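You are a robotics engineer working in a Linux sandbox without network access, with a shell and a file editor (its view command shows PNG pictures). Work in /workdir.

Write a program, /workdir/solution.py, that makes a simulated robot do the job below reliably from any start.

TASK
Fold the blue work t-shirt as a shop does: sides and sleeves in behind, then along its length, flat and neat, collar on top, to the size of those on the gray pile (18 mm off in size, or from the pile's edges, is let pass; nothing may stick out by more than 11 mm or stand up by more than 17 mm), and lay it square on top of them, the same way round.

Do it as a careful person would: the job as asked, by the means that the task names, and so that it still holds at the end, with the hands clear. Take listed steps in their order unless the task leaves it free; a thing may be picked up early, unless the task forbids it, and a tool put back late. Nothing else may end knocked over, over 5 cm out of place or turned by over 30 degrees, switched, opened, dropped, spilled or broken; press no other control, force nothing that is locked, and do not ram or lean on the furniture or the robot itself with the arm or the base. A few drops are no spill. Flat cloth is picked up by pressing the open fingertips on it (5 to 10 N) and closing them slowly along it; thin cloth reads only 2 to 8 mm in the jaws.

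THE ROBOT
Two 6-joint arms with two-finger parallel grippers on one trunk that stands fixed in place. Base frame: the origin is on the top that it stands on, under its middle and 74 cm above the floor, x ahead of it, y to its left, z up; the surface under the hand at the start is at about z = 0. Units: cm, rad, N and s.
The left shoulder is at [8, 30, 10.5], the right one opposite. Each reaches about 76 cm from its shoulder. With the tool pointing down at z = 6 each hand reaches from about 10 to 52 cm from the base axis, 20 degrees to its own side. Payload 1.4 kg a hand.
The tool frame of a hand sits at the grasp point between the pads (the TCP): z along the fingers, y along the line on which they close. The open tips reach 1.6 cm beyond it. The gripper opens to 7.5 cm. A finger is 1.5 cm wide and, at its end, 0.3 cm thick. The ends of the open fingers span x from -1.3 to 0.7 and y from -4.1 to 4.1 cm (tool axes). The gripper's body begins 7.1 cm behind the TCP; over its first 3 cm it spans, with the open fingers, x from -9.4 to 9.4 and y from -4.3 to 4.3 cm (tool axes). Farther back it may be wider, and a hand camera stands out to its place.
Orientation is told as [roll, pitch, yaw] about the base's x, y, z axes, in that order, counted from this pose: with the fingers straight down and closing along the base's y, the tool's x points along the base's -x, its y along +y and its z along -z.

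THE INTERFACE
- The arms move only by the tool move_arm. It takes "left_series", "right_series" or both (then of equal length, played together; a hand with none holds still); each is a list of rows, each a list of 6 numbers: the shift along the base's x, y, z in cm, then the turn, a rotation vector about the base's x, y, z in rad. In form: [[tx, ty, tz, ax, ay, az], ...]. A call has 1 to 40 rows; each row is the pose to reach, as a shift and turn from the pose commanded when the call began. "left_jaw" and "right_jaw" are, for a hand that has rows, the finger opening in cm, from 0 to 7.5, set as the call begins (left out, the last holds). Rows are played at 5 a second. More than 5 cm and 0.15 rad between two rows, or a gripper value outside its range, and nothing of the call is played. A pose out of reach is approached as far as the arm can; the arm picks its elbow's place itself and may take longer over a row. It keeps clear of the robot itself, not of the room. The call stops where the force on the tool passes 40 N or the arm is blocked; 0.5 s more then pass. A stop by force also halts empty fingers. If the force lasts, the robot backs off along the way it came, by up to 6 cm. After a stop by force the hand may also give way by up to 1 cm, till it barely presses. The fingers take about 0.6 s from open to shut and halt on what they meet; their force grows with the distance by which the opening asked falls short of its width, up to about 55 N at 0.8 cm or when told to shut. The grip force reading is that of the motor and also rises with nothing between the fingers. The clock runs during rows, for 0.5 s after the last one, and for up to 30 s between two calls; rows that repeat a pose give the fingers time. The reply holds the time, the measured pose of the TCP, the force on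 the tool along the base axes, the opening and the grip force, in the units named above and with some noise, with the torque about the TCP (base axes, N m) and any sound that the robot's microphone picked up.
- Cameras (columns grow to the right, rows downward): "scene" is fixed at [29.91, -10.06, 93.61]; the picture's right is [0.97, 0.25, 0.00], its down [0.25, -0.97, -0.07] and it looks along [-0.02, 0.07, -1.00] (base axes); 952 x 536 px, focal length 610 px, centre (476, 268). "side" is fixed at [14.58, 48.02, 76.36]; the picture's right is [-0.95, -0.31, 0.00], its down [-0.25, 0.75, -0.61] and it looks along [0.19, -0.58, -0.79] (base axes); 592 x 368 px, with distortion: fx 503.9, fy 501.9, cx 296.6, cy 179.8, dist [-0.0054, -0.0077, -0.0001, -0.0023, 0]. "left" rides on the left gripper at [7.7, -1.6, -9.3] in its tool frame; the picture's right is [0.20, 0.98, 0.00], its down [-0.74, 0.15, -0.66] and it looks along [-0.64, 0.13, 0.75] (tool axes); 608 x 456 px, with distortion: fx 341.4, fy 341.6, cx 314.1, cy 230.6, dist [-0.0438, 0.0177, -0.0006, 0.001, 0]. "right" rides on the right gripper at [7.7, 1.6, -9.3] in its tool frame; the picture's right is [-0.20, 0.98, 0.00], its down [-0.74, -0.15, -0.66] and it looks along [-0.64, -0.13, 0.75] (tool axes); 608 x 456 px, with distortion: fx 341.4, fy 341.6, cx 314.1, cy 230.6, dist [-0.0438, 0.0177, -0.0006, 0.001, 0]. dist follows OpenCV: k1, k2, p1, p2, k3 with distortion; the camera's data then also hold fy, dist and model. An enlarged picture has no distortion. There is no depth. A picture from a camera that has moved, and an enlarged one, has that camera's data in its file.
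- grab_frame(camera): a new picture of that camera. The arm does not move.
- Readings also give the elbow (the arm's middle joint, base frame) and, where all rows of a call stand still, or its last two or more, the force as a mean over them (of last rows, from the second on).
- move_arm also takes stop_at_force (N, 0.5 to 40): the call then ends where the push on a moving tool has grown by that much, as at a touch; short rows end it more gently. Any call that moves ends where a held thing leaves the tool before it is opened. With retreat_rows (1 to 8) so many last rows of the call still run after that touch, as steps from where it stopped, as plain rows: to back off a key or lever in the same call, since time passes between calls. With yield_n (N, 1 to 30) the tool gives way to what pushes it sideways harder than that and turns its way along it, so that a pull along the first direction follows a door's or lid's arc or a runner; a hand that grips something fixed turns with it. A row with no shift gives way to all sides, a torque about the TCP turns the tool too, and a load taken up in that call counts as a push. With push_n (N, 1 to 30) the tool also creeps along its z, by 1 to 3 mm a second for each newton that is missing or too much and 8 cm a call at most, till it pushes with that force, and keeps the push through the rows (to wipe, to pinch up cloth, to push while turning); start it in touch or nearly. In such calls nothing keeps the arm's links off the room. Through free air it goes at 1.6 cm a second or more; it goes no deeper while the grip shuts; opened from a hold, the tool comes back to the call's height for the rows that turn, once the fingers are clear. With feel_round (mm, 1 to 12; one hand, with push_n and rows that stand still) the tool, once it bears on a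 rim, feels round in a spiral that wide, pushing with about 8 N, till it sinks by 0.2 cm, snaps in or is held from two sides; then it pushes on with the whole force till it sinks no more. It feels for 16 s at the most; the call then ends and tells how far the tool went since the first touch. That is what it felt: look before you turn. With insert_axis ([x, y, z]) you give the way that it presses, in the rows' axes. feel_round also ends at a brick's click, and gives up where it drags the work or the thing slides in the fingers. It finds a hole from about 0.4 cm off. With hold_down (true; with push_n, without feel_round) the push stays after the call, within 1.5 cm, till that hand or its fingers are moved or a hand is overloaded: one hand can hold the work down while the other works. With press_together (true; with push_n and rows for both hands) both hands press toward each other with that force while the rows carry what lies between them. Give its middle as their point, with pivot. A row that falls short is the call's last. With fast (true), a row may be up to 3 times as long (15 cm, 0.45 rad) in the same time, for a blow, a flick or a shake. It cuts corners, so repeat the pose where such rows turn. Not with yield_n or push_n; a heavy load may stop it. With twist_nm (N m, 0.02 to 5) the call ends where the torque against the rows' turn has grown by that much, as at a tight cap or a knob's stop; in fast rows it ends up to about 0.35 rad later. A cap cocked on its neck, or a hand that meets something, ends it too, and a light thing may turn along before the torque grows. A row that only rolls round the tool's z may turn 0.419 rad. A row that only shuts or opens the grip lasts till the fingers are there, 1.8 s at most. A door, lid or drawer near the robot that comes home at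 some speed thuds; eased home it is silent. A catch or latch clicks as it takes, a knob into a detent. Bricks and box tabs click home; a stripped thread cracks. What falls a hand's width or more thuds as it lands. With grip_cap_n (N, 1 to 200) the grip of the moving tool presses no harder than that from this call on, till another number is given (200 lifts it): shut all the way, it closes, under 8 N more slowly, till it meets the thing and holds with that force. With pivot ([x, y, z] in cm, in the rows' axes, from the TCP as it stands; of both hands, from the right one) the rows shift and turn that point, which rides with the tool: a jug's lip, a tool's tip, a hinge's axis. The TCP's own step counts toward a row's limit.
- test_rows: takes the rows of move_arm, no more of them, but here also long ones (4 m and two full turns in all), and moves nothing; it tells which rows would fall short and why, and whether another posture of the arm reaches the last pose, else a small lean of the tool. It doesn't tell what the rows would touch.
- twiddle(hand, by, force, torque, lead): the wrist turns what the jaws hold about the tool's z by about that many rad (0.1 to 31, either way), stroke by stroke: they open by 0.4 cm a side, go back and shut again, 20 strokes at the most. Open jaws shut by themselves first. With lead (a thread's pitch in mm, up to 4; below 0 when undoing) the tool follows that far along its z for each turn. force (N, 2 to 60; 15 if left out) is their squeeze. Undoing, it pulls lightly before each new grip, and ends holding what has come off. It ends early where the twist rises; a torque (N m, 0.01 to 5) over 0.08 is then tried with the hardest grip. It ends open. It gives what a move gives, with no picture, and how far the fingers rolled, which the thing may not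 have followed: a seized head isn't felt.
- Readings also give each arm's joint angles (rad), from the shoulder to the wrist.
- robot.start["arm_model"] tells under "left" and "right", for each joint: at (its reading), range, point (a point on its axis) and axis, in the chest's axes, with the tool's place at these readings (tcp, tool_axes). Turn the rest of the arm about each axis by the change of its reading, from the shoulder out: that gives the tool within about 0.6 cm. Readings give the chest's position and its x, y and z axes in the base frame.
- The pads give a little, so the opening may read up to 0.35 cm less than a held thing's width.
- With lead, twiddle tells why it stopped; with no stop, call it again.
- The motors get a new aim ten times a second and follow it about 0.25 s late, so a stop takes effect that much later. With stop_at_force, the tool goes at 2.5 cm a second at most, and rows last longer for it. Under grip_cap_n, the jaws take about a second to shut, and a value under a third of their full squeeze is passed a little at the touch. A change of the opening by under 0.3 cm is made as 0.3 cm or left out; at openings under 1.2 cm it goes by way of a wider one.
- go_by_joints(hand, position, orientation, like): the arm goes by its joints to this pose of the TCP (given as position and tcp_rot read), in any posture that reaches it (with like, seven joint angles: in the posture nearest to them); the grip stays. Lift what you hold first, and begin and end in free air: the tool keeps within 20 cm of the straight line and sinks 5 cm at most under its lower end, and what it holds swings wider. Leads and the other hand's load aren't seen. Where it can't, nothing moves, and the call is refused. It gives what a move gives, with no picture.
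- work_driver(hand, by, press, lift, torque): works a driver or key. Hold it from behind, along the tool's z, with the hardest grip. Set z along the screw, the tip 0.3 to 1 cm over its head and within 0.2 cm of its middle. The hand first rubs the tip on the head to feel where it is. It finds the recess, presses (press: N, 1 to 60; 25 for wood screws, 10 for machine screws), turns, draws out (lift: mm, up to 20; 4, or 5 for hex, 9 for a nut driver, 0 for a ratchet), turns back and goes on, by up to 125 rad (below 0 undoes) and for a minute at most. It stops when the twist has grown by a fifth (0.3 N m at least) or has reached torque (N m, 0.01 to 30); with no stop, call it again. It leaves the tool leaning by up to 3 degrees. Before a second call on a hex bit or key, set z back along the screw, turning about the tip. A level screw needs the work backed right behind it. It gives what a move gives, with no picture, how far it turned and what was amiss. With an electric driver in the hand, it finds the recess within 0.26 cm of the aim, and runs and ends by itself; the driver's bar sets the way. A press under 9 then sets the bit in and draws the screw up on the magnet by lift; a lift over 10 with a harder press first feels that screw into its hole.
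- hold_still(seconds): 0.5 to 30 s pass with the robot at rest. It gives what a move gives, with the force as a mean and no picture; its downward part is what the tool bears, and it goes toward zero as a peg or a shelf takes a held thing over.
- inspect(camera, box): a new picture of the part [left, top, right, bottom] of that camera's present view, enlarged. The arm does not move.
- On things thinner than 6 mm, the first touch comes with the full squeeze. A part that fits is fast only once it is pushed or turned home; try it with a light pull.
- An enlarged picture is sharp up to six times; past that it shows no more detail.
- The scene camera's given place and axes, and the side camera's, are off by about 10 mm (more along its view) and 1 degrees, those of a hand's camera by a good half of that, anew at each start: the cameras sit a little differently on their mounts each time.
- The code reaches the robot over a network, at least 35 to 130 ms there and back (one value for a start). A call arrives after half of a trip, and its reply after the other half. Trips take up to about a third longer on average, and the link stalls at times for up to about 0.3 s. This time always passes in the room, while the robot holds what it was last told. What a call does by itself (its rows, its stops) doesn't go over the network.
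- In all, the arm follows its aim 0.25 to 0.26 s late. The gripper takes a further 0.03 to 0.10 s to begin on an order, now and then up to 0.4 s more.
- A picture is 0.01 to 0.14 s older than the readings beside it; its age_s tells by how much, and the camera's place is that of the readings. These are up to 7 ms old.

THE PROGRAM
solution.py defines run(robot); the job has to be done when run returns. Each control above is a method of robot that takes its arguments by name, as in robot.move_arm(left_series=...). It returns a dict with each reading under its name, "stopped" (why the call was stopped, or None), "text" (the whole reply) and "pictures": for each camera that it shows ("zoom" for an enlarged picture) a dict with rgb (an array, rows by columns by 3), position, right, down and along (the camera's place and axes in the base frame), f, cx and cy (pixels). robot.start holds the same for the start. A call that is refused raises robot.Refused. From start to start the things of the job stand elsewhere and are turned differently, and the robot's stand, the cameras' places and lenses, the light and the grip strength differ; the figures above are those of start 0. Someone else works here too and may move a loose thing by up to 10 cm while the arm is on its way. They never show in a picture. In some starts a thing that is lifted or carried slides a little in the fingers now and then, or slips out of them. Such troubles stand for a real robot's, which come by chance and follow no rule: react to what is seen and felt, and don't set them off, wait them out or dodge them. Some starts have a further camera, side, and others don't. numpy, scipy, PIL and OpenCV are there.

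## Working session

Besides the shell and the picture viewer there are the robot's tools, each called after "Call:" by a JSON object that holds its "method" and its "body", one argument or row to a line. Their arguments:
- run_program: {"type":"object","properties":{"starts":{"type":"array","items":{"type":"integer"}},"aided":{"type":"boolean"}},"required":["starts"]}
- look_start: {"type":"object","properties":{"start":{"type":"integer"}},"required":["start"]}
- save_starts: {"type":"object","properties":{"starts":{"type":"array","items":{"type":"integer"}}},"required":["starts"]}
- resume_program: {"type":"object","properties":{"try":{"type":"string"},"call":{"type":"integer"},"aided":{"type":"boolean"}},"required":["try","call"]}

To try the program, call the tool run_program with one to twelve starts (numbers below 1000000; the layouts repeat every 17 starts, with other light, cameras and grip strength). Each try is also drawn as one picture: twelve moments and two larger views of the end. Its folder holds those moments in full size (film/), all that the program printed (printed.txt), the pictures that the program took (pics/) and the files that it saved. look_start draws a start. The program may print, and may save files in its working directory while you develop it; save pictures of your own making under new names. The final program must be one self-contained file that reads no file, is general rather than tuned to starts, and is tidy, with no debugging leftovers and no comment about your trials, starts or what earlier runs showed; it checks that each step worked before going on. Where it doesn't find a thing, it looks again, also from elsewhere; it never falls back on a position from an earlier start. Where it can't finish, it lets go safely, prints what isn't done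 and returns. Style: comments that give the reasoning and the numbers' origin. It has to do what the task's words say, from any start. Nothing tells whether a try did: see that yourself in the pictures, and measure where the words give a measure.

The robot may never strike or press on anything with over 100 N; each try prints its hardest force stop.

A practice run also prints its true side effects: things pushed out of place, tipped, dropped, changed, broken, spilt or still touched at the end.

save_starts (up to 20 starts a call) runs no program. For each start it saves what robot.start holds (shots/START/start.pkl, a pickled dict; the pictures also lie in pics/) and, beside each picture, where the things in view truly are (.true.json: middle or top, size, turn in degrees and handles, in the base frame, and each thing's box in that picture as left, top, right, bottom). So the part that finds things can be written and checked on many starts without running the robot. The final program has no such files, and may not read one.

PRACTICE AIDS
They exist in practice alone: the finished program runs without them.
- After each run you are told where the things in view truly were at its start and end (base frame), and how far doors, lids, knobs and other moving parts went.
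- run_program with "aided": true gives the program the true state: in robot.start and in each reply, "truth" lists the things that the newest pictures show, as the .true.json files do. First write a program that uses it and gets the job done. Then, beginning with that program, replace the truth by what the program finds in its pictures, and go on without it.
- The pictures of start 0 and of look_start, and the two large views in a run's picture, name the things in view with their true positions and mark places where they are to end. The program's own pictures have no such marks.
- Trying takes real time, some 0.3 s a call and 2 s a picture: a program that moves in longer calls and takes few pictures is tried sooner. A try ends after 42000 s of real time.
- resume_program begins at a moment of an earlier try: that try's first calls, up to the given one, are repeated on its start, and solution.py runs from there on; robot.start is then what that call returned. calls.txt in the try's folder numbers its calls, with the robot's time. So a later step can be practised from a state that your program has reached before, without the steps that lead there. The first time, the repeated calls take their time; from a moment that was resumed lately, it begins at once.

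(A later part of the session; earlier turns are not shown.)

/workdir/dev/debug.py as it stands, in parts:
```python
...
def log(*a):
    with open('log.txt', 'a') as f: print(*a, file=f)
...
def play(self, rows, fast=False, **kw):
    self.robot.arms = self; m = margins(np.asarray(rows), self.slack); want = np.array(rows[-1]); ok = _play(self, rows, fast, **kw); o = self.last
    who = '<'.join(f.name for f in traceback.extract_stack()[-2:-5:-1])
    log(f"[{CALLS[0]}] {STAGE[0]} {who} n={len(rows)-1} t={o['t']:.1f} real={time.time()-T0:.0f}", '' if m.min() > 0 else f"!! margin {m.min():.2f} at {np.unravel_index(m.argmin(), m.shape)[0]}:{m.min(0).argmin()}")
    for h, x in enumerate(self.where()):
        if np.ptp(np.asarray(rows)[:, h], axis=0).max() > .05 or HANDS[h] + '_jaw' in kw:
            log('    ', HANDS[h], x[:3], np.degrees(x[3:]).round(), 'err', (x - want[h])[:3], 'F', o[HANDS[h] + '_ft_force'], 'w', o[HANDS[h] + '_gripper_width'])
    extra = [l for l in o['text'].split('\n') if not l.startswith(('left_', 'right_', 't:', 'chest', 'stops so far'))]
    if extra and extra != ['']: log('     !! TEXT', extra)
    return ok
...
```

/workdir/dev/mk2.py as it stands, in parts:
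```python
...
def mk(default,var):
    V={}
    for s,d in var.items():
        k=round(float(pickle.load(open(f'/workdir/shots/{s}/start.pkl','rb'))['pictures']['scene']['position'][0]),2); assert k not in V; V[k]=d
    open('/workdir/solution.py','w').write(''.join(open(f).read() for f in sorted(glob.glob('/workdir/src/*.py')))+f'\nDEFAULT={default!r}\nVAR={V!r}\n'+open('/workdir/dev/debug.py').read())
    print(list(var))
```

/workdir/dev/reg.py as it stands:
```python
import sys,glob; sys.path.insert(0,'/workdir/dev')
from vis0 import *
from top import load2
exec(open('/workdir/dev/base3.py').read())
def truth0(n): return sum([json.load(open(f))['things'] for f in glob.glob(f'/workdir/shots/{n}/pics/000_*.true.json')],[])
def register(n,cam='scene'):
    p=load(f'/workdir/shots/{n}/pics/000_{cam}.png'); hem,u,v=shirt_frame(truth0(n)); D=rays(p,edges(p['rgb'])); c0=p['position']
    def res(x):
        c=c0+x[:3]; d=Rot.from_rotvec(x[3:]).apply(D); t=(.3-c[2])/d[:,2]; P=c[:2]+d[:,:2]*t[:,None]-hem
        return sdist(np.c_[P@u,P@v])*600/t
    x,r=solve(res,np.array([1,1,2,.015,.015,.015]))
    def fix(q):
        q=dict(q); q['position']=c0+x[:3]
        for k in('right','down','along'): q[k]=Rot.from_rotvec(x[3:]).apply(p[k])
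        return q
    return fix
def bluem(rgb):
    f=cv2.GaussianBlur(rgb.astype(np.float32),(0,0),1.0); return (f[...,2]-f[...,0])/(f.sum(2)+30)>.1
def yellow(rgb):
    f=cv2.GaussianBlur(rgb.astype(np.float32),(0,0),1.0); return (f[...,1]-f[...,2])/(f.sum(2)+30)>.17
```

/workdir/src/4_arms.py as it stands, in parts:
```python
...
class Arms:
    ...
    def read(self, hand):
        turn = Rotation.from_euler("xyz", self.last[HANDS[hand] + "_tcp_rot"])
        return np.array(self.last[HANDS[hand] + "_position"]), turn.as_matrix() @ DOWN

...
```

```bash
cd /workdir; for s in 0 1 2 3 4 5 7 8 9 10 12 14; do echo "== $s"; grep -E "^cal|^side|!!|MOVED|^package|^piles" runs/011_start$s/log.txt | cut -c1-260; done
```

```text
== 0
     !! TEXT ["left joints allow a turn about the tool's z of: [1.745, -2.443]", "right joints allow a turn about the tool's z of: [2.967, -1.222]"]
     !! TEXT ["left joints allow a turn about the tool's z of: [2.793, -1.396]", "right joints allow a turn about the tool's z of: [2.618, -1.571]"]
     !! TEXT ["left joints allow a turn about the tool's z of: [2.094, -2.094]", "right joints allow a turn about the tool's z of: [3.142, -1.047]"]
cal 0.9781609195402299 [0.55 1.42 1.5  0.26 1.75 1.2 ] [-0.13  0.04  0.1  -0.03]
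     !! TEXT ["left joints allow a turn about the tool's z of: [1.745, -2.443]", "right joints allow a turn about the tool's z of: [2.967, -1.222]"]
     !! TEXT ["left joints allow a turn about the tool's z of: [1.745, -2.443]", "right joints allow a turn about the tool's z of: [2.967, -1.222]"]
     !! TEXT ["left joints allow a turn about the tool's z of: [1.222, -2.967]", "right joints allow a turn about the tool's z of: [3.84, -0.349]"]
     !! TEXT ["left joints allow a turn about the tool's z of: [1.222, -2.967]", "right joints allow a turn about the tool's z of: [3.84, -0.349]"]
     !! TEXT ["left joints allow a turn about the tool's z of: [1.222, -2.967]", "right joints allow a turn about the tool's z of: [3.84, -0.349]"]
     !! TEXT ["left joints allow a turn about the tool's z of: [1.222, -2.967]", "right joints allow a turn about the tool's z of: [3.84, -0.349]"]
     !! TEXT ["left joints allow a turn about the tool's z of: [1.396, -2.793]", "right joints allow a turn about the tool's z of: [4.014, -0.349]"]
     !! TEXT ["left joints allow a turn about the tool's z of: [1.047, -3.142]", "right joints allow a turn about the tool's z of: [0.175, -0.349]"]
     !! TEXT ["left joints allow a turn about the tool's z of: [1.047, -3.142]", "right joints allow a turn about the tool's z of: [0.175, -0.349]"]
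     !! TEXT ["left joints allow a turn about the tool's z of: [1.047, -3.142]", "right joints allow a turn about the tool's z of: [0.349, -0.349]"]
     !! TEXT ["left joints allow a turn about the tool's z of: [1.745, -2.443]", "right joints allow a turn about the tool's z of: [2.967, -1.222]"]
side -1 [ 45.65 -28.74   1.79] 10.4334020985124
     !! TEXT ["left joints allow a turn about the tool's z of: [1.745, -2.443]", "right joints allow a turn about the tool's z of: [2.967, -1.222]"]
     !! TEXT ["left joints allow a turn about the tool's z of: [1.571, -2.793]", "right joints allow a turn about the tool's z of: [3.84, -0.349]"]
     !! TEXT ["left joints allow a turn about the tool's z of: [1.571, -2.793]", "right joints allow a turn about the tool's z of: [3.84, -0.349]"]
     !! TEXT ["left joints allow a turn about the tool's z of: [1.571, -2.793]", "right joints allow a turn about the tool's z of: [3.84, -0.349]"]
     !! TEXT ["left joints allow a turn about the tool's z of: [1.571, -2.793]", "right joints allow a turn about the tool's z of: [3.84, -0.349]"]
     !! TEXT ["left joints allow a turn about the tool's z of: [1.396, -2.793]", "right joints allow a turn about the tool's z of: [0.873, -0.349]"]
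     !! TEXT ["left joints allow a turn about the tool's z of: [1.92, -2.269]", "right joints allow a turn about the tool's z of: [4.014, -0.349]"]
     !! TEXT ["left joints allow a turn about the tool's z of: [1.745, -2.618]", "right joints allow a turn about the tool's z of: [1.047, -0.698]"]
     !! TEXT ["left joints allow a turn about the tool's z of: [1.745, -2.618]", "right joints allow a turn about the tool's z of: [1.047, -0.698]"]
     !! TEXT ["left joints allow a turn about the tool's z of: [1.745, -2.618]", "right joints allow a turn about the tool's z of: [3.84, -0.698]"]
     !! TEXT ["left joints allow a turn about the tool's z of: [1.745, -2.443]", "right joints allow a turn about the tool's z of: [2.967, -1.222]"]
side 1 [27.35 17.8  -1.44] 10.218697763983176
     !! TEXT ["left joints allow a turn about the tool's z of: [1.745, -2.443]", "right joints allow a turn about the tool's z of: [2.967, -1.222]"]
[42] c travel<approach<fold_length n=17 t=73.4 real=1254 !! margin -0.04 at 14:16
     !! TEXT ['left hand out of reach, approached as far as the arm can: row 14 (row 14: the arm would meet the other arm; short by 2.4 cm and 0.0 rad)', 'right hand out of reach, approached as far as the arm can: row 14 (row 14: the arm would meet the other a
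[43] c travel<approach<fold_length n=5 t=74.3 real=1256 !! margin -0.05 at 0:16
     !! TEXT ['right hand out of reach, approached as far as the arm can: row 1 (row 1: the arm would meet the other arm; short by 1.2 cm and 0.087 rad)', "left joints allow a turn about the tool's z of: [2.618, 0.0]", "right joints allow a turn about the tool
[44] c travel<approach<fold_length n=5 t=76.2 real=1261 !! margin -0.05 at 0:16
     !! TEXT ["left joints allow a turn about the tool's z of: [0.175, -0.698]", "right joints allow a turn about the tool's z of: [1.571, -2.618]"]
     !! TEXT ["left joints allow a turn about the tool's z of: [0.175, -0.698]", "right joints allow a turn about the tool's z of: [1.571, -2.618]"]
     !! TEXT ["left joints allow a turn about the tool's z of: [0.698, -0.698]", "right joints allow a turn about the tool's z of: [1.571, -2.618]"]
     !! TEXT ["left joints allow a turn about the tool's z of: [0.873, -0.698]", "right joints allow a turn about the tool's z of: [1.571, -2.618]"]
     !! TEXT ["left joints allow a turn about the tool's z of: [0.873, -0.698]", "right joints allow a turn about the tool's z of: [1.571, -2.618]"]
     !! TEXT ["left joints allow a turn about the tool's z of: [0.0, -0.524]", "right joints allow a turn about the tool's z of: [1.745, -2.618]"]
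     !! TEXT ["left joints allow a turn about the tool's z of: [1.92, -0.873]", "right joints allow a turn about the tool's z of: [1.222, -2.793]"]
     !! TEXT ["left joints allow a turn about the tool's z of: [1.396, -1.047]", "right joints allow a turn about the tool's z of: [1.222, -0.175]"]
     !! TEXT ["left joints allow a turn about the tool's z of: [1.396, -1.047]", "right joints allow a turn about the tool's z of: [1.222, -0.175]"]
     !! TEXT ["left joints allow a turn about the tool's z of: [3.142, -1.222]", "right joints allow a turn about the tool's z of: [2.967, -1.222]"]
     !! TEXT ["left joints allow a turn about the tool's z of: [0.175, -0.524]", "right joints allow a turn about the tool's z of: [2.967, -1.222]"]
     !! TEXT ["left joints allow a turn about the tool's z of: [2.094, -2.269]", "right joints allow a turn about the tool's z of: [2.618, -1.571]"]
piles [43.27 38.6  -0.16] [42.03 37.82 -0.17] [42.92 38.07 -0.17] [43.2  38.66 -0.15]
     !! TEXT ["left joints allow a turn about the tool's z of: [1.745, -2.443]", "right joints allow a turn about the tool's z of: [2.967, -1.222]"]
     !! TEXT ["left joints allow a turn about the tool's z of: [3.316, -1.047]", "right joints allow a turn about the tool's z of: [2.967, -1.222]"]
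package [29.21  3.74] 94.79084078084266 25.52945218345363 [21.38 23.53]
     !! TEXT ["left joints allow a turn about the tool's z of: [3.316, -1.047]", "right joints allow a turn about the tool's z of: [2.967, -1.222]"]
     !! TEXT ["left joints allow a turn about the tool's z of: [3.316, -1.047]", "right joints allow a turn about the tool's z of: [2.967, -1.222]"]
     !! TEXT ["left joints allow a turn about the tool's z of: [3.316, -1.047]", "right joints allow a turn about the tool's z of: [2.967, -1.222]"]
     !! TEXT ["left joints allow a turn about the tool's z of: [3.316, -1.047]", "right joints allow a turn about the tool's z of: [2.967, -1.222]"]
     !! TEXT ["left joints allow a turn about the tool's z of: [1.222, -3.142]", "right joints allow a turn about the tool's z of: [2.967, -1.222]"]
     !! TEXT ["left joints allow a turn about the tool's z of: [0.524, -3.665]", "right joints allow a turn about the tool's z of: [2.967, -1.222]"]
     !! TEXT ["left joints allow a turn about the tool's z of: [0.175, -0.698]", "right joints allow a turn about the tool's z of: [2.967, -1.222]"]
     !! TEXT ["left joints allow a turn about the tool's z of: [0.349, -0.349]", "right joints allow a turn about the tool's z of: [2.967, -1.222]"]
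     !! TEXT ["left joints allow a turn about the tool's z of: [0.175, -0.175]", "right joints allow a turn about the tool's z of: [2.967, -1.222]"]
     !! TEXT ["left joints allow a turn about the tool's z of: [0.175, -0.349]", "right joints allow a turn about the tool's z of: [2.967, -1.222]"]
     !! TEXT ["left joints allow a turn about the tool's z of: [0.175, -0.524]", "right joints allow a turn about the tool's z of: [2.967, -1.222]"]
     !! TEXT ["left joints allow a turn about the tool's z of: [3.142, -1.222]", "right joints allow a turn about the tool's z of: [2.967, -1.222]"]
     !! TEXT ["left joints allow a turn about the tool's z of: [3.142, -1.222]", "right joints allow a turn about the tool's z of: [2.967, -1.222]"]
     !! TEXT ["left joints allow a turn about the tool's z of: [2.094, -2.269]", "right joints allow a turn about the tool's z of: [2.618, -1.571]"]
     !! TEXT ["left joints allow a turn about the tool's z of: [1.92, -2.269]", "right joints allow a turn about the tool's z of: [2.967, -1.222]"]
     !! TEXT ["left joints allow a turn about the tool's z of: [1.92, -2.269]", "right joints allow a turn about the tool's z of: [2.967, -1.222]"]
     !! TEXT ["left joints allow a turn about the tool's z of: [1.92, -2.269]", "right joints allow a turn about the tool's z of: [2.967, -1.222]"]
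     !! TEXT ["left joints allow a turn about the tool's z of: [1.745, -2.443]", "right joints allow a turn about the tool's z of: [2.967, -1.222]"]
     !! TEXT ["left joints allow a turn about the tool's z of: [1.745, -2.443]", "right joints allow a turn about the tool's z of: [2.967, -1.222]"]
     !! TEXT ["left joints allow a turn about the tool's z of: [1.745, -2.443]", "right joints allow a turn about the tool's z of: [2.967, -1.222]"]
     !! TEXT ["left joints allow a turn about the tool's z of: [3.142, -1.222]", "right joints allow a turn about the tool's z of: [2.967, -1.222]"]
     !! TEXT ["left joints allow a turn about the tool's z of: [3.142, -1.222]", "right joints allow a turn about the tool's z of: [2.967, -1.222]"]
     !! TEXT ["left joints allow a turn about the tool's z of: [2.094, -2.269]", "right joints allow a turn about the tool's z of: [2.618, -1.571]"]
     !! TEXT ["left joints allow a turn about the tool's z of: [1.92, -2.269]", "right joints allow a turn about the tool's z of: [2.967, -1.222]"]
     !! TEXT ["left joints allow a turn about the tool's z of: [1.92, -2.269]", "right joints allow a turn about the tool's z of: [2.967, -1.222]"]
     !! TEXT ["left joints allow a turn about the tool's z of: [1.92, -2.269]", "right joints allow a turn about the tool's z of: [2.967, -1.222]"]
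     !! TEXT ["left joints allow a turn about the tool's z of: [1.745, -2.443]", "right joints allow a turn about the tool's z of: [2.967, -1.222]"]
     !! TEXT ["left joints allow a turn about the tool's z of: [1.745, -2.443]", "right joints allow a turn about the tool's z of: [2.967, -1.222]"]
     !! TEXT ["left joints allow a turn about the tool's z of: [1.745, -2.443]", "right joints allow a turn about the tool's z of: [2.967, -1.222]"]
     !! TEXT ["left joints allow a turn about the tool's z of: [3.142, -1.222]", "right joints allow a turn about the tool's z of: [2.967, -1.222]"]
     !! TEXT ["left joints allow a turn about the tool's z of: [3.142, -1.222]", "right joints allow a turn about the tool's z of: [2.967, -1.222]"]
     !! TEXT ["left joints allow a turn about the tool's z of: [2.094, -2.269]", "right joints allow a turn about the tool's z of: [2.618, -1.571]"]
     !! TEXT ["left joints allow a turn about the tool's z of: [2.094, -2.269]", "right joints allow a turn about the tool's z of: [2.618, -1.571]"]
     !! TEXT ["left joints allow a turn about the tool's z of: [2.094, -2.269]", "right joints allow a turn about the tool's z of: [2.618, -1.571]"]
== 1
     !! TEXT ["left joints allow a turn about the tool's z of: [1.745, -2.443]", "right joints allow a turn about the tool's z of: [2.967, -1.222]"]
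     !! TEXT ["left joints allow a turn about the tool's z of: [2.967, -1.222]", "right joints allow a turn about the tool's z of: [2.618, -1.571]"]
     !! TEXT ["left joints allow a turn about the tool's z of: [2.094, -2.094]", "right joints allow a turn about the tool's z of: [3.142, -1.047]"]
cal 0.9015317286652079 [ 1.05 -2.7  -1.03  0.57 -0.62 -1.46] [-0.04 -0.08  0.04  0.04]
     !! TEXT ["left joints allow a turn about the tool's z of: [1.745, -2.443]", "right joints allow a turn about the tool's z of: [2.967, -1.222]"]
     !! TEXT ["left joints allow a turn about the tool's z of: [1.222, -2.967]", "right joints allow a turn about the tool's z of: [3.84, -0.349]"]
     !! TEXT ["left joints allow a turn about the tool's z of: [1.222, -2.967]", "right joints allow a turn about the tool's z of: [3.84, -0.349]"]
     !! TEXT ["left joints allow a turn about the tool's z of: [1.222, -2.967]", "right joints allow a turn about the tool's z of: [3.84, -0.349]"]
     !! TEXT ["left joints allow a turn about the tool's z of: [1.222, -2.967]", "right joints allow a turn about the tool's z of: [3.84, -0.349]"]
     !! TEXT ["left joints allow a turn about the tool's z of: [1.396, -2.793]", "right joints allow a turn about the tool's z of: [3.84, -0.349]"]
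     !! TEXT ["left joints allow a turn about the tool's z of: [1.047, -0.698]", "right joints allow a turn about the tool's z of: [0.349, -0.349]"]
     !! TEXT ["left joints allow a turn about the tool's z of: [1.047, -0.698]", "right joints allow a turn about the tool's z of: [0.349, -0.349]"]
     !! TEXT ["left joints allow a turn about the tool's z of: [1.047, -3.142]", "right joints allow a turn about the tool's z of: [0.349, -0.349]"]
     !! TEXT ["left joints allow a turn about the tool's z of: [1.745, -2.443]", "right joints allow a turn about the tool's z of: [2.967, -1.222]"]
side -1 [ 44.72 -26.68   1.77] 10.31181372908337
     !! TEXT ["left joints allow a turn about the tool's z of: [1.745, -2.443]", "right joints allow a turn about the tool's z of: [2.967, -1.222]"]
     !! TEXT ["left joints allow a turn about the tool's z of: [1.396, -2.793]", "right joints allow a turn about the tool's z of: [3.665, -0.524]"]
     !! TEXT ["left joints allow a turn about the tool's z of: [1.396, -2.967]", "right joints allow a turn about the tool's z of: [3.665, -0.524]"]
     !! TEXT ["left joints allow a turn about the tool's z of: [1.396, -2.967]", "right joints allow a turn about the tool's z of: [3.665, -0.524]"]
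     !! TEXT ["left joints allow a turn about the tool's z of: [1.396, -2.967]", "right joints allow a turn about the tool's z of: [3.665, -0.524]"]
     !! TEXT ["left joints allow a turn about the tool's z of: [1.222, -2.967]", "right joints allow a turn about the tool's z of: [0.698, -0.524]"]
< truncated lines 109-740 >
...]", "right joints allow a turn about the tool's z of: [1.571, -2.618]"]
     !! TEXT ["left joints allow a turn about the tool's z of: [0.175, -0.698]", "right joints allow a turn about the tool's z of: [1.571, -2.618]"]
     !! TEXT ["left joints allow a turn about the tool's z of: [0.524, -0.698]", "right joints allow a turn about the tool's z of: [1.571, -2.618]"]
     !! TEXT ["left joints allow a turn about the tool's z of: [0.698, -0.698]", "right joints allow a turn about the tool's z of: [1.571, -2.618]"]
     !! TEXT ["left joints allow a turn about the tool's z of: [0.698, -0.698]", "right joints allow a turn about the tool's z of: [1.571, -2.618]"]
     !! TEXT ["left joints allow a turn about the tool's z of: [0.175, -0.698]", "right joints allow a turn about the tool's z of: [2.269, -2.094]"]
     !! TEXT ["left joints allow a turn about the tool's z of: [2.443, -1.222]", "right joints allow a turn about the tool's z of: [1.396, -2.793]"]
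     !! TEXT ["left joints allow a turn about the tool's z of: [2.967, -1.222]", "right joints allow a turn about the tool's z of: [1.396, -2.793]"]
     !! TEXT ["left joints allow a turn about the tool's z of: [2.967, -1.222]", "right joints allow a turn about the tool's z of: [1.396, -2.793]"]
     !! TEXT ["left joints allow a turn about the tool's z of: [3.491, -0.873]", "right joints allow a turn about the tool's z of: [2.967, -1.222]"]
     !! TEXT ["left joints allow a turn about the tool's z of: [0.349, -0.524]", "right joints allow a turn about the tool's z of: [2.967, -1.222]"]
[62] p travel<measure_pile<g n=21 t=101.3 real=1687 !! margin -0.06 at 21:9
     !! TEXT ['right hand out of reach, approached as far as the arm can: row 21 (row 21: joint 4 at its end (1 is at the shoulder); short by 0.3 cm and 0.087 rad)', "left joints allow a turn about the tool's z of: [1.92, -2.269]", "right joints allow a turn a
[63] p travel<measure_pile<g n=1 t=102.2 real=1690 !! margin -0.06 at 1:9
     !! TEXT ['right hand out of reach, approached as far as the arm can: row 1 (row 1: joint 4 at its end (1 is at the shoulder); short by 0.3 cm and 0.07 rad)', "left joints allow a turn about the tool's z of: [1.92, -2.269]", "right joints allow a turn abou
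[64] p travel<measure_pile<g n=1 t=103.0 real=1693 !! margin -0.06 at 1:9
     !! TEXT ['right hand out of reach, approached as far as the arm can: row 1 (row 1: joint 4 at its end (1 is at the shoulder); short by 0.3 cm and 0.07 rad)', "left joints allow a turn about the tool's z of: [1.92, -2.269]", "right joints allow a turn abou
     !! TEXT ["left joints allow a turn about the tool's z of: [1.92, -2.269]", "right joints allow a turn about the tool's z of: [2.618, -1.571]"]
[66] p travel<run<run n=1 t=105.1 real=1700 !! margin -0.06 at 1:9
     !! TEXT ['right hand out of reach, approached as far as the arm can: row 1 (row 1: joint 4 at its end (1 is at the shoulder); short by 0.3 cm and 0.07 rad)', "left joints allow a turn about the tool's z of: [1.92, -2.269]", "right joints allow a turn abou
[67] p travel<run<run n=1 t=105.9 real=1704 !! margin -0.06 at 1:9
     !! TEXT ['right hand out of reach, approached as far as the arm can: row 1 (row 1: joint 4 at its end (1 is at the shoulder); short by 0.4 cm and 0.052 rad)', "left joints allow a turn about the tool's z of: [1.92, -2.269]", "right joints allow a turn abo
[68] p travel<run<run n=1 t=106.8 real=1706 !! margin -0.06 at 1:9
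     !! TEXT ['right hand out of reach, approached as far as the arm can: row 1 (row 1: joint 4 at its end (1 is at the shoulder); short by 0.5 cm and 0.052 rad)', "left joints allow a turn about the tool's z of: [1.92, -2.269]", "right joints allow a turn abo
== 14
     !! TEXT ["left joints allow a turn about the tool's z of: [1.745, -2.443]", "right joints allow a turn about the tool's z of: [2.967, -1.222]"]
     !! TEXT ["left joints allow a turn about the tool's z of: [2.967, -1.222]", "right joints allow a turn about the tool's z of: [2.793, -1.396]"]
     !! TEXT ["left joints allow a turn about the tool's z of: [2.269, -1.92]", "right joints allow a turn about the tool's z of: [3.316, -0.873]"]
cal 0.9441401971522454 [-0.26  0.51  0.97 -1.09  2.35  1.77] [-0.08 -0.17  0.06  0.15]
     !! TEXT ["left joints allow a turn about the tool's z of: [1.745, -2.443]", "right joints allow a turn about the tool's z of: [2.967, -1.222]"]
     !! TEXT ["left joints allow a turn about the tool's z of: [1.396, -2.793]", "right joints allow a turn about the tool's z of: [3.84, -0.175]"]
     !! TEXT ["left joints allow a turn about the tool's z of: [1.396, -2.793]", "right joints allow a turn about the tool's z of: [3.84, -0.175]"]
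     !! TEXT ["left joints allow a turn about the tool's z of: [1.396, -2.793]", "right joints allow a turn about the tool's z of: [3.84, -0.175]"]
     !! TEXT ["left joints allow a turn about the tool's z of: [1.396, -2.793]", "right joints allow a turn about the tool's z of: [3.84, -0.175]"]
     !! TEXT ["left joints allow a turn about the tool's z of: [1.571, -2.618]", "right joints allow a turn about the tool's z of: [4.014, -0.175]"]
     !! TEXT ["left joints allow a turn about the tool's z of: [1.047, -2.967]", "right joints allow a turn about the tool's z of: [0.349, -0.349]"]
     !! TEXT ["left joints allow a turn about the tool's z of: [1.047, -2.967]", "right joints allow a turn about the tool's z of: [0.349, -0.349]"]
     !! TEXT ["left joints allow a turn about the tool's z of: [1.047, -2.967]", "right joints allow a turn about the tool's z of: [0.349, -0.349]"]
     !! TEXT ["left joints allow a turn about the tool's z of: [1.745, -2.443]", "right joints allow a turn about the tool's z of: [2.967, -1.222]"]
side -1 [ 45.14 -28.87   1.77] 10.00076510277565
     !! TEXT ["left joints allow a turn about the tool's z of: [1.745, -2.443]", "right joints allow a turn about the tool's z of: [2.967, -1.222]"]
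     !! TEXT ["left joints allow a turn about the tool's z of: [1.396, -2.793]", "right joints allow a turn about the tool's z of: [3.84, -0.349]"]
     !! TEXT ["left joints allow a turn about the tool's z of: [1.396, -2.793]", "right joints allow a turn about the tool's z of: [3.84, -0.349]"]
     !! TEXT ["left joints allow a turn about the tool's z of: [1.396, -2.793]", "right joints allow a turn about the tool's z of: [3.84, -0.349]"]
     !! TEXT ["left joints allow a turn about the tool's z of: [1.396, -2.793]", "right joints allow a turn about the tool's z of: [3.84, -0.349]"]
     !! TEXT ["left joints allow a turn about the tool's z of: [1.396, -2.793]", "right joints allow a turn about the tool's z of: [1.222, -0.349]"]
     !! TEXT ["left joints allow a turn about the tool's z of: [1.92, -2.443]", "right joints allow a turn about the tool's z of: [4.014, -0.349]"]
     !! TEXT ["left joints allow a turn about the tool's z of: [1.745, -2.618]", "right joints allow a turn about the tool's z of: [1.047, -0.698]"]
     !! TEXT ["left joints allow a turn about the tool's z of: [1.745, -2.618]", "right joints allow a turn about the tool's z of: [1.047, -0.698]"]
     !! TEXT ["left joints allow a turn about the tool's z of: [1.745, -2.618]", "right joints allow a turn about the tool's z of: [3.84, -0.698]"]
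     !! TEXT ["left joints allow a turn about the tool's z of: [1.745, -2.443]", "right joints allow a turn about the tool's z of: [2.967, -1.222]"]
side 1 [26.37 17.67 -1.42] 10.094987917470009
     !! TEXT ["left joints allow a turn about the tool's z of: [1.745, -2.443]", "right joints allow a turn about the tool's z of: [2.967, -1.222]"]
     !! TEXT ["left joints allow a turn about the tool's z of: [0.175, -0.349]", "right joints allow a turn about the tool's z of: [1.396, -2.967]"]
     !! TEXT ["left joints allow a turn about the tool's z of: [0.175, -0.349]", "right joints allow a turn about the tool's z of: [1.396, -2.967]"]
     !! TEXT ["left joints allow a turn about the tool's z of: [0.175, -0.873]", "right joints allow a turn about the tool's z of: [1.396, -2.967]"]
     !! TEXT ["left joints allow a turn about the tool's z of: [0.175, -1.047]", "right joints allow a turn about the tool's z of: [1.396, -2.967]"]
     !! TEXT ["left joints allow a turn about the tool's z of: [0.175, -1.047]", "right joints allow a turn about the tool's z of: [1.396, -2.967]"]
     !! TEXT ["left joints allow a turn about the tool's z of: [0.349, 0.0]", "right joints allow a turn about the tool's z of: [2.094, -2.443]"]
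     !! TEXT ["left joints allow a turn about the tool's z of: [0.0, -1.571]", "right joints allow a turn about the tool's z of: [1.222, -2.967]"]
     !! TEXT ["left joints allow a turn about the tool's z of: [0.0, -4.189]", "right joints allow a turn about the tool's z of: [1.047, -3.142]"]
     !! TEXT ["left joints allow a turn about the tool's z of: [0.0, -4.189]", "right joints allow a turn about the tool's z of: [1.047, -3.142]"]
     !! TEXT ["left joints allow a turn about the tool's z of: [2.967, -1.396]", "right joints allow a turn about the tool's z of: [2.967, -1.222]"]
     !! TEXT ["left joints allow a turn about the tool's z of: [0.0, -0.349]", "right joints allow a turn about the tool's z of: [2.967, -1.222]"]
     !! TEXT ["left joints allow a turn about the tool's z of: [1.92, -2.269]", "right joints allow a turn about the tool's z of: [2.618, -1.571]"]
piles [46.2  41.45 -0.2 ] [45.56 40.95 -0.24] [46.42 40.97 -0.25] [46.4  41.23 -0.21]
     !! TEXT ["left joints allow a turn about the tool's z of: [1.745, -2.443]", "right joints allow a turn about the tool's z of: [2.967, -1.222]"]
     !! TEXT ["left joints allow a turn about the tool's z of: [3.665, -0.698]", "right joints allow a turn about the tool's z of: [2.967, -1.222]"]
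package [29.73  3.1 ] 104.40257966905372 23.735976949538344 [24.61 20.11]
     !! TEXT ["left joints allow a turn about the tool's z of: [3.665, -0.698]", "right joints allow a turn about the tool's z of: [2.967, -1.222]"]
     !! TEXT ["left joints allow a turn about the tool's z of: [3.665, -0.698]", "right joints allow a turn about the tool's z of: [2.967, -1.222]"]
     !! TEXT ["left joints allow a turn about the tool's z of: [3.665, -0.698]", "right joints allow a turn about the tool's z of: [2.967, -1.222]"]
     !! TEXT ["left joints allow a turn about the tool's z of: [3.665, -0.698]", "right joints allow a turn about the tool's z of: [2.967, -1.222]"]
     !! TEXT ["left joints allow a turn about the tool's z of: [1.047, -3.142]", "right joints allow a turn about the tool's z of: [2.967, -1.222]"]
     !! TEXT ["left joints allow a turn about the tool's z of: [0.524, -3.665]", "right joints allow a turn about the tool's z of: [2.967, -1.222]"]
     !! TEXT ["left joints allow a turn about the tool's z of: [0.175, -0.175]", "right joints allow a turn about the tool's z of: [2.967, -1.222]"]
     !! TEXT ["left joints allow a turn about the tool's z of: [0.349, -0.175]", "right joints allow a turn about the tool's z of: [2.967, -1.222]"]
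     !! TEXT ["left joints allow a turn about the tool's z of: [0.175, -0.175]", "right joints allow a turn about the tool's z of: [2.967, -1.222]"]
     !! TEXT ["left joints allow a turn about the tool's z of: [0.175, -0.175]", "right joints allow a turn about the tool's z of: [2.967, -1.222]"]
     !! TEXT ["left joints allow a turn about the tool's z of: [0.175, -0.349]", "right joints allow a turn about the tool's z of: [2.967, -1.222]"]
     !! TEXT ["left joints allow a turn about the tool's z of: [2.967, -1.396]", "right joints allow a turn about the tool's z of: [2.967, -1.222]"]
     !! TEXT ["left joints allow a turn about the tool's z of: [2.967, -1.396]", "right joints allow a turn about the tool's z of: [2.967, -1.222]"]
     !! TEXT ["left joints allow a turn about the tool's z of: [1.92, -2.269]", "right joints allow a turn about the tool's z of: [2.618, -1.571]"]
     !! TEXT ["left joints allow a turn about the tool's z of: [1.92, -2.269]", "right joints allow a turn about the tool's z of: [2.967, -1.222]"]
     !! TEXT ["left joints allow a turn about the tool's z of: [1.92, -2.269]", "right joints allow a turn about the tool's z of: [2.967, -1.222]"]
     !! TEXT ["left joints allow a turn about the tool's z of: [1.92, -2.269]", "right joints allow a turn about the tool's z of: [2.967, -1.222]"]
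     !! TEXT ["left joints allow a turn about the tool's z of: [1.571, -2.618]", "right joints allow a turn about the tool's z of: [2.967, -1.222]"]
     !! TEXT ["left joints allow a turn about the tool's z of: [1.571, -2.618]", "right joints allow a turn about the tool's z of: [2.967, -1.222]"]
     !! TEXT ["left joints allow a turn about the tool's z of: [1.571, -2.618]", "right joints allow a turn about the tool's z of: [2.967, -1.222]"]
     !! TEXT ["left joints allow a turn about the tool's z of: [2.967, -1.396]", "right joints allow a turn about the tool's z of: [2.967, -1.222]"]
     !! TEXT ["left joints allow a turn about the tool's z of: [2.967, -1.396]", "right joints allow a turn about the tool's z of: [2.967, -1.222]"]
     !! TEXT ["left joints allow a turn about the tool's z of: [1.92, -2.269]", "right joints allow a turn about the tool's z of: [2.618, -1.571]"]
     !! TEXT ["left joints allow a turn about the tool's z of: [1.745, -2.269]", "right joints allow a turn about the tool's z of: [2.967, -1.222]"]
     !! TEXT ["left joints allow a turn about the tool's z of: [1.745, -2.269]", "right joints allow a turn about the tool's z of: [2.967, -1.222]"]
     !! TEXT ["left joints allow a turn about the tool's z of: [1.745, -2.269]", "right joints allow a turn about the tool's z of: [2.967, -1.222]"]
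     !! TEXT ["left joints allow a turn about the tool's z of: [1.571, -2.618]", "right joints allow a turn about the tool's z of: [2.967, -1.222]"]
     !! TEXT ["left joints allow a turn about the tool's z of: [1.571, -2.618]", "right joints allow a turn about the tool's z of: [2.967, -1.222]"]
     !! TEXT ["left joints allow a turn about the tool's z of: [1.571, -2.618]", "right joints allow a turn about the tool's z of: [2.967, -1.222]"]
     !! TEXT ["left joints allow a turn about the tool's z of: [2.967, -1.396]", "right joints allow a turn about the tool's z of: [2.967, -1.222]"]
     !! TEXT ["left joints allow a turn about the tool's z of: [2.967, -1.396]", "right joints allow a turn about the tool's z of: [2.967, -1.222]"]
     !! TEXT ["left joints allow a turn about the tool's z of: [1.92, -2.269]", "right joints allow a turn about the tool's z of: [2.618, -1.571]"]
     !! TEXT ["left joints allow a turn about the tool's z of: [1.92, -2.269]", "right joints allow a turn about the tool's z of: [2.618, -1.571]"]
     !! TEXT ["left joints allow a turn about the tool's z of: [1.92, -2.269]", "right joints allow a turn about the tool's z of: [2.618, -1.571]"]
```

```bash
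cd /workdir; ls runs/011_start0 | tr '\n' ' '; cat dev/mont.py; cat dev/top2.py; cat dev/off.py; cat dev/pk.py
```

```text
a01_scene.jpg a01_scene.json a02_scene.jpg a02_scene.json a03_scene.jpg a03_scene.json b01_scene.jpg b01_scene.json b02_scene.jpg b02_scene.json b03_scene.jpg b03_scene.json c01_scene.jpg c01_scene.json c02_scene.jpg c02_scene.json c03_scene.jpg c03_scene.json c03_side.jpg c03_side.json c04_scene.jpg c04_scene.json c04_side.jpg c04_side.json c05_scene.jpg c05_scene.json c05_side.jpg c05_side.json calls.txt d01_scene.jpg d01_scene.json d02_scene.jpg d02_scene.json d03_left.jpg d03_left.json d03_scene.jpg d03_scene.json d03_side.jpg d03_side.json d04_left.jpg d04_left.json d04_scene.jpg d04_scene.json d04_side.jpg d04_side.json d05_left.jpg d05_left.json d05_scene.jpg d05_scene.json d05_side.jpg d05_side.json d06_left.jpg d06_left.json d06_scene.jpg d06_scene.json d06_side.jpg d06_side.json d07_left.jpg d07_left.json d07_scene.jpg d07_scene.json d07_side.jpg d07_side.json e01_left.jpg e01_left.json e02_scene.jpg e02_scene.json e02_side.jpg e02_side.json e03_left.jpg e03_left.json e03_scene.jpg e03_scene.json e04_left.jpg e04_left.json e05_scene.jpg e05_scene.json e05_side.jpg e05_side.json e06_left.jpg e06_left.json e06_scene.jpg e06_scene.json e07_left.jpg e07_left.json e08_scene.jpg e08_scene.json e08_side.jpg e08_side.json film film.png log.txt p01_left.jpg p01_left.json p02_left.jpg p02_left.json p03_scene.jpg p03_scene.json pics printed.txt s01_scene.jpg s01_scene.json s02_left.jpg s02_left.json s02_right.jpg s02_right.json s02_scene.jpg s02_scene.json s03_left.jpg s03_left.json s03_right.jpg s03_right.json s03_scene.jpg s03_scene.json s04_scene.jpg s04_scene.json solution.py z01_scene.jpg z01_scene.json z01_side.jpg z01_side.json import sys,glob
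from PIL import Image, ImageDraw
# usage: mont.py out cols width files...
out,cols,w=sys.argv[1],int(sys.argv[2]),int(sys.argv[3]); fs=sys.argv[4:]
ims=[Image.open(f).convert('RGB') for f in fs]
ims=[i.resize((w,int(i.height*w/i.width)),Image.LANCZOS) for i in ims]
rows=[ims[i:i+cols] for i in range(0,len(ims),cols)]
M=Image.new('RGB',(w*cols,sum(max(i.height for i in r) for r in rows)));y=0;k=0
for r in rows:
    for j,i in enumerate(r):
        ImageDraw.Draw(i).text((3,3),'/'.join(fs[k].split('/')[-2:])[4:-4],fill=(255,0,0));k+=1
        M.paste(i,(j*w,y))
    y+=max(i.height for i in r)
M.save(out)
# top2.py out cols scale hx hy z files... : registered scene views centred on the blue shirt (up = +x, left = +y)
import sys,re; sys.path.insert(0,'/workdir/dev')
from reg import *
if __name__=='__main__':
    out,cols,s=sys.argv[1],int(sys.argv[2]),float(sys.argv[3]); hx,hy,z=map(float,sys.argv[4:7]); ims=[]; F={}
    for f in sys.argv[7:]:
        n=re.search(r'start(\d+)',f)[1]; cam=f[:-4].split('_')[-1]
        if (n,cam) not in F: F[n,cam]=register(n,cam)
        p=F[n,cam](load2(f)); t=blue(list(p['truth'])); c=np.array(t['centre'][:2])
        im=ortho(p,c,np.array([0,-1.]),np.array([1.,0]),(-hy,hy),(-hx,hx),s=s,z=z); im=(255*(im/255.)**.7).astype(np.uint8)
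        for q in t['corners']+[t['neck']]: cv2.circle(im,(int((hy-(q[1]-c[1]))*s),int((hx-(q[0]-c[0]))*s)),2,(255,0,0),-1)
        cv2.putText(im,'/'.join(f.split('/')[-2:])[9:-10]+' '+str(t['top_z']),(3,14),0,.45,(255,0,0),1); ims.append(im)
    while len(ims)%cols: ims.append(0*ims[0])
    Image.fromarray(np.vstack([np.hstack(ims[i:i+cols]) for i in range(0,len(ims),cols)])).save(out)
# offline harness for the perception in src/
import sys,json,glob,os,time,re,pickle
exec(''.join(open(f).read() for f in sorted(glob.glob('/workdir/src/[123]_*.py'))))
np.set_printoptions(suppress=True,precision=2,linewidth=200)
def truth0(n): return sum([json.load(open(f))['things'] for f in sorted(glob.glob(f'/workdir/shots/{n}/pics/000_*.true.json'))],[])
def tblue(T): return [t for t in T if 'blue' in t['name']][0]
def tshirt(T):
    c=np.array(tblue(T)['own_corners'])[:,:2]; f=heading(c[0]-c[1])+np.pi/2; return np.r_[(c[0]+c[1])/2-48.15*unit(f),f]
def tpile(T):
    t=[t for t in T if 'gray' in t['name'] and t['centre'][2]>2]; return np.r_[t[0]['centre'][:2],rad(t[0]['yaw']-90)] if t else None
def mkview(p,o,cam):
    tips=[];tools=[];balls=[]
    for i,h in enumerate(HANDS):
        M=Rotation.from_euler('xyz',o[h+'_tcp_rot']); R=M.as_matrix()@DOWN; tip=np.array(o[h+'_position'])+TIP*R[:,2]; tips.append(tip); tools.append(R)
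        balls.append(arm_shape(i,np.r_[tip,M.as_euler('ZXY')*[1,1,-1]],np.zeros(5))[1])
    if cam=='scene': v=View(p,balls)
    else: i=HANDS.index(cam); v=View(p,balls,i,tips[i],tools[i],o[cam+'_gripper_width'])
    v.truth=p.get('truth') or []; v.rgb=p['rgb']; v.tips=tips; return v
def view(run,tag,cam,cal=None):
    f=f'/workdir/runs/{run}/{tag}_{cam}'
    if not os.path.exists(f+'.json'): return None
    p=json.load(open(f+'.json')); p['rgb']=cv2.imread(f+'.jpg')[...,::-1]; v=mkview(p,p['read'],cam)
    if cal is not None: v.correct(cal[1],cal[2])
    return v
def view0(n):
    o=pickle.load(open(f'/workdir/shots/{n}/start.pkl','rb')); return mkview(o['pictures']['scene'],o,'scene')
def diff(a,b): return None if a is None or b is None else np.r_[to_own(b,a[:2]),np.degrees(wrap(a[2]-b[2]))]
def pix(v,P,z):
    s=v.sights_to(np.asarray(P,float).reshape(-1,2),z); s=np.c_[np.clip(s[:,:2],-1.5,1.5),np.ones(len(s))]
    return cv2.projectPoints(s,np.zeros(3),np.zeros(3),v.lens,v.distortion)[0][:,0] if len(s) else np.zeros((0,2))
def canvas(v): return np.ascontiguousarray((255*(v.rgb[...,::-1]/255.)**.7).astype(np.uint8))
def dots(im,v,P,z,c,r=1):
    for q in pix(v,P,z): cv2.circle(im,(int(round(q[0])),int(round(q[1]))),r,c,-1)
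def poly(im,v,P,z,c):
    P=np.asarray(P,float); P=np.vstack([np.linspace(a,b,6) for a,b in zip(P,np.roll(P,-1,0))]); cv2.polylines(im,[np.round(pix(v,P,z)*4).astype(np.int32)],True,c,1,cv2.LINE_AA,2)
def sheet(ims,cols,w,out='/tmp/m.png'):
    ims=[cv2.resize(i,(w,int(i.shape[0]*w/i.shape[1])),interpolation=cv2.INTER_AREA) for i in ims]; h=max(i.shape[0] for i in ims); ims=[np.pad(i,((0,h-i.shape[0]),(0,0),(0,0))) for i in ims]
    while len(ims)%cols: ims.append(0*ims[0])
    cv2.imwrite(out,np.vstack([np.hstack(ims[i:i+cols]) for i in range(0,len(ims),cols)]))
def view2(d,tag,cam):
    f=f'{d}/{tag}_{cam}' if d.startswith('/') else f'/workdir/runs/{d}/{tag}_{cam}'
    if not os.path.exists(f+'.json'): return None
    p=json.load(open(f+'.json')); p['rgb']=cv2.imread(f+'.jpg')[...,::-1]; v=mkview(p,p['read'],'scene' if cam=='side' else cam); v.name=f.split('/')[-2][4:]+' '+tag
    return v if cam=='side' else v.correct(np.array(p['mounts']),np.array(p['slack']))
# pk.py RUN N... : package shape per stage, in the package's own frame
import re,sys,json,numpy as np
np.set_printoptions(suppress=True,precision=1,linewidth=200)
def unit(a): return np.array([np.cos(a),np.sin(a)])
def frame(a): return np.array([unit(a),unit(a+np.pi/2)])
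def shape(t):
    C=np.array(t['corners'])[:,:2]; n=np.array(t['neck'][:2]); c=C.mean(0); f=np.arctan2(*(c-n)[::-1]); L=(C-c)@frame(f).T; M=np.sign(L)
    f+=np.arctan2((M[:,0]*L[:,1]-M[:,1]*L[:,0]).sum(),(M*L).sum()); F=frame(f); L=(C-n)@F.T; o=np.argsort(L[:,0]); sh=L[o[:2]]; fo=L[o[2:]]
    return c,f,sh[np.argsort(-sh[:,1])],fo[np.argsort(-fo[:,1])],(np.array(t['own_corners'])[:,:2]-n)@F.T
if __name__=='__main__':
  for n in sys.argv[3:]:
    for l in open(f'/workdir/runs/{sys.argv[1]}_start{n}/log.txt'):
        m=re.match(r'  TRUTH (\w+) \d+ (.*)',l)
        if m and re.match(sys.argv[2],m[1]):
            t=json.loads(m[2]); c,f,sh,fo,O=shape(t)
            print(n,m[1],c,round(np.degrees(f)),'sh',*sh,'fold',*fo,'hem',O[1],O[0],'sl %.1f'%(O[3,1]-O[2,1]),'top',t['top_z'])
```

```bash
cd /workdir; python3 - <<'E'
import re,glob
for f in glob.glob('runs/011_*/log.txt'):
    out=[]
    for l in open(f):
        if '!! TEXT' in l:
            l=re.sub(r'(, )?"(left|right) joints allow[^"]*"','',l)
            if re.search(r'TEXT \[(, )?\]',l): continue
            l=l.replace(' hand out of reach, approached as far as the arm can','')
        out.append(l)
    open(f,'w').write(''.join(out))
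s=open('dev/debug.py').read()
s=s.replace("'stops so far'))]","'stops so far', 'left joints', 'right joints'))]; extra = [l.replace(' hand out of reach, approached as far as the arm can', '') for l in extra]")
open('dev/debug.py','w').write(s)
E
for s in 0 1 2 3 4 5 7 8 9 10 12 14; do echo "== $s"; grep -E "^cal|!!|MOVED|^package" runs/011_start$s/log.txt | grep -v "travel<run" | cut -c1-170 | head -12; done
```

```text
== 0
cal 0.9781609195402299 [0.55 1.42 1.5  0.26 1.75 1.2 ] [-0.13  0.04  0.1  -0.03]
[42] c travel<approach<fold_length n=17 t=73.4 real=1254 !! margin -0.04 at 14:16
     !! TEXT ['left: row 14 (row 14: the arm would meet the other arm; short by 2.4 cm and 0.0 rad)', 'right: row 14 (row 14: the arm would meet the other arm; short by 0
[43] c travel<approach<fold_length n=5 t=74.3 real=1256 !! margin -0.05 at 0:16
     !! TEXT ['right: row 1 (row 1: the arm would meet the other arm; short by 1.2 cm and 0.087 rad)']
[44] c travel<approach<fold_length n=5 t=76.2 real=1261 !! margin -0.05 at 0:16
package [29.21  3.74] 94.79084078084266 25.52945218345363 [21.38 23.53]
== 1
cal 0.9015317286652079 [ 1.05 -2.7  -1.03  0.57 -0.62 -1.46] [-0.04 -0.08  0.04  0.04]
package [28.7   4.42] 102.25997312731604 25.13781843443559 [23.11 22.44]
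[84] d carry<tow<g n=20 t=139.2 real=2573 !! margin -0.00 at 9:4
== 2
cal 0.9296600234466589 [ 1.59  2.94  0.14 -1.62 -3.32 -0.55] [-0.   -0.2  -0.03  0.22]
[40] c travel<approach<fold_length n=17 t=72.5 real=1280 !! margin -0.01 at 14:16
     !! TEXT ['left: row 14 (row 14: the arm would meet the other arm; short by 2.1 cm and 0.017 rad)', 'right: row 14 (row 14: the arm would meet the other arm; short by
[41] c travel<approach<fold_length n=6 t=74.8 real=1287 !! margin -0.06 at 0:16
[61] p travel<measure_pile<g n=23 t=106.0 real=1881 !! margin -0.05 at 23:9
     !! TEXT ['right: row 23 (row 23: joint 4 at its end (1 is at the shoulder); short by 0.2 cm and 0.052 rad)']
[62] p travel<measure_pile<g n=1 t=106.9 real=1884 !! margin -0.05 at 1:9
     !! TEXT ['right: row 1 (row 1: joint 4 at its end (1 is at the shoulder); short by 0.4 cm and 0.052 rad)']
[63] p travel<measure_pile<g n=1 t=107.8 real=1887 !! margin -0.05 at 1:9
     !! TEXT ['right: row 1 (row 1: joint 4 at its end (1 is at the shoulder); short by 0.4 cm and 0.052 rad)']
     !! TEXT ['right: row 1 (row 1: joint 4 at its end (1 is at the shoulder); short by 0.4 cm and 0.052 rad)']
     !! TEXT ['right: row 1 (row 1: joint 4 at its end (1 is at the shoulder); short by 0.4 cm and 0.052 rad)']
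== 3
cal 0.8789473684210526 [-1.79 -3.62  0.45  1.62 -0.46  0.07] [ 0.04 -0.27 -0.07  0.28]
[40] c travel<approach<fold_length n=19 t=79.5 real=1224 !! margin -0.00 at 10:12
[46] c carry<fold_length<g n=11 t=89.5 real=1536 !! margin -0.00 at 10:12
     !! TEXT ['left: row 5 (row 5: the arm would meet the other arm; short by 0.6 cm and 0.052 rad)', 'right: row 5 (row 5: the arm would meet the other arm; short by 1.1
[57] p travel<measure_pile<g n=20 t=103.0 real=1813 !! margin -0.09 at 0:16
[61] p travel<measure_pile<g n=27 t=117.8 real=1850 !! margin -0.01 at 27:1
[63] d travel<observe<approach n=6 t=120.1 real=1860 !! margin -0.01 at 0:1
package [29.33 -4.7 ] 102.09825021709044 26.363932778941084 [32.42 22.28]
[96] e travel<judge<g n=10 t=161.3 real=2670 !! margin -0.01 at 10:1
[99] e travel<nudge<lay_on_pile n=13 t=165.1 real=2681 !! margin -0.00 at 0:1
[110] e travel<judge<g n=10 t=182.8 real=2882 !! margin -0.01 at 10:1
[113] e travel<nudge<lay_on_pile n=13 t=186.6 real=2895 !! margin -0.00 at 0:1
== 4
cal 0.9821627647714605 [ 0.94  2.44  3.81  0.56 -3.98  1.83] [ 0.02 -0.02 -0.04  0.05]
[40] c travel<approach<fold_length n=17 t=69.3 real=1163 !! margin -0.00 at 8:12
     !! TEXT ['left: row 14 (row 14: the arm would meet the other arm; short by 2.2 cm and 0.017 rad)', 'right: row 14 (row 14: the arm would meet the other arm; short by
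[49] c go<pinch<fold_length n=1 t=80.3 real=1459 !! margin -0.01 at 1:16
[50] c go<press<pinch n=3 t=81.5 real=1501 !! margin -0.01 at 0:16
[67] p travel<measure_pile<g n=25 t=113.2 real=2071 !! margin -0.06 at 25:9
     !! TEXT ['right: row 25 (row 25: joint 4 at its end (1 is at the shoulder); short by 0.3 cm and 0.07 rad)']
[68] p travel<measure_pile<g n=1 t=114.1 real=2075 !! margin -0.06 at 1:9
     !! TEXT ['right: row 1 (row 1: joint 4 at its end (1 is at the shoulder); short by 0.2 cm and 0.07 rad)']
[69] p travel<measure_pile<g n=1 t=114.9 real=2077 !! margin -0.06 at 1:9
     !! TEXT ['right: row 1 (row 1: joint 4 at its end (1 is at the shoulder); short by 0.3 cm and 0.07 rad)']
     !! TEXT ['right: row 1 (row 1: joint 4 at its end (1 is at the shoulder); short by 0.3 cm and 0.07 rad)']
== 5
cal 0.9368104312938816 [-1.04 -0.88 -1.78 -0.36 -0.55 -0.57] [-0.06 -0.    0.09  0.09]
== 7
cal 0.9924892703862661 [ 1.48  1.88 -2.11 -1.01 -0.29  3.54] [-0.02  0.03 -0.   -0.09]
[40] c travel<approach<fold_length n=17 t=72.4 real=1209 !! margin -0.03 at 14:16
     !! TEXT ['left: row 14 (row 14: the arm would meet the other arm; short by 2.3 cm and 0.0 rad)', 'right: row 14 (row 14: the arm would meet the other arm; short by 1
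[41] c travel<approach<fold_length n=5 t=73.3 real=1212 !! margin -0.06 at 0:16
     !! TEXT ['right: row 1 (row 1: the arm would meet the other arm; short by 2.3 cm and 0.105 rad)']
[42] c travel<approach<fold_length n=5 t=74.2 real=1215 !! margin -0.06 at 0:16
     !! TEXT ['left: row 1 (row 1: the arm would meet the other arm; short by 1.0 cm and 0.035 rad)', 'right: row 1 (row 1: the arm would meet the other arm; short by 0.1
[43] c go<set_jaws<run n=1 t=75.5 real=1219 !! margin -0.06 at 0:16
== 8
cal 0.9647188533627343 [-0.65  1.51 -2.68  1.63  0.81 -0.3 ] [-0.01  0.2  -0.02 -0.18]
[40] c travel<approach<fold_length n=17 t=71.1 real=1145 !! margin -0.04 at 14:16
package [29.84  1.36] 101.89334539374278 24.059232033414304 [24.25 20.72]
== 9
cal 0.9655990510083037 [-0.76 -0.65 -0.07  3.41 -0.16  2.42] [-0.07 -0.04  0.05  0.06]
[44] c travel<approach<fold_length n=17 t=75.4 real=1259 !! margin -0.04 at 14:16
     !! TEXT ['left: row 14 (row 14: the arm would meet the other arm; short by 2.2 cm and 0.0 rad)', 'right: row 14 (row 14: the arm would meet the other arm; short by 1
[45] c travel<approach<fold_length n=7 t=76.7 real=1262 !! margin -0.01 at 3:16
     !! TEXT [, 'stopped in row 4 (left hand): the arm was blocked (arm near the other arm); the commanded pose is now the measured one']
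package [30.31  2.49] 99.87422842464312 25.452729702187114 [25.18 21.45]
== 10
cal 0.9417852522639069 [ 0.92  2.43 -3.86 -2.11  2.45  1.71] [-0.01  0.33 -0.   -0.31]
[40] c travel<approach<fold_length n=17 t=70.5 real=1190 !! margin -0.05 at 14:16
[56] p travel<measure_pile<g n=18 t=88.7 real=1729 !! margin -0.04 at 4:16
package [31.46  2.24] 101.22063089788043 24.504139247690226 [23.25 20.46]
== 12
cal 0.9644839067702553 [ 0.98  0.47  1.    0.28 -4.2   3.9 ] [-0.    0.13 -0.01 -0.03]
[40] c travel<approach<fold_length n=17 t=67.7 real=1108 !! margin -0.04 at 14:16
     !! TEXT ['left: row 14 (row 14: the arm would meet the other arm; short by 2.2 cm and 0.0 rad)', 'right: row 14 (row 14: the arm would meet the other arm; short by 1
     !! TEXT [, 'stopped in row 4 (left hand): the arm was blocked (arm near the other arm); the commanded pose is now the measured one']
[62] p travel<measure_pile<g n=21 t=101.3 real=1687 !! margin -0.06 at 21:9
     !! TEXT ['right: row 21 (row 21: joint 4 at its end (1 is at the shoulder); short by 0.3 cm and 0.087 rad)']
[63] p travel<measure_pile<g n=1 t=102.2 real=1690 !! margin -0.06 at 1:9
     !! TEXT ['right: row 1 (row 1: joint 4 at its end (1 is at the shoulder); short by 0.3 cm and 0.07 rad)']
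[64] p travel<measure_pile<g n=1 t=103.0 real=1693 !! margin -0.06 at 1:9
     !! TEXT ['right: row 1 (row 1: joint 4 at its end (1 is at the shoulder); short by 0.3 cm and 0.07 rad)']
     !! TEXT ['right: row 1 (row 1: joint 4 at its end (1 is at the shoulder); short by 0.3 cm and 0.07 rad)']
     !! TEXT ['right: row 1 (row 1: joint 4 at its end (1 is at the shoulder); short by 0.4 cm and 0.052 rad)']
== 14
cal 0.9441401971522454 [-0.26  0.51  0.97 -1.09  2.35  1.77] [-0.08 -0.17  0.06  0.15]
package [29.73  3.1 ] 104.40257966905372 23.735976949538344 [24.61 20.11]
```

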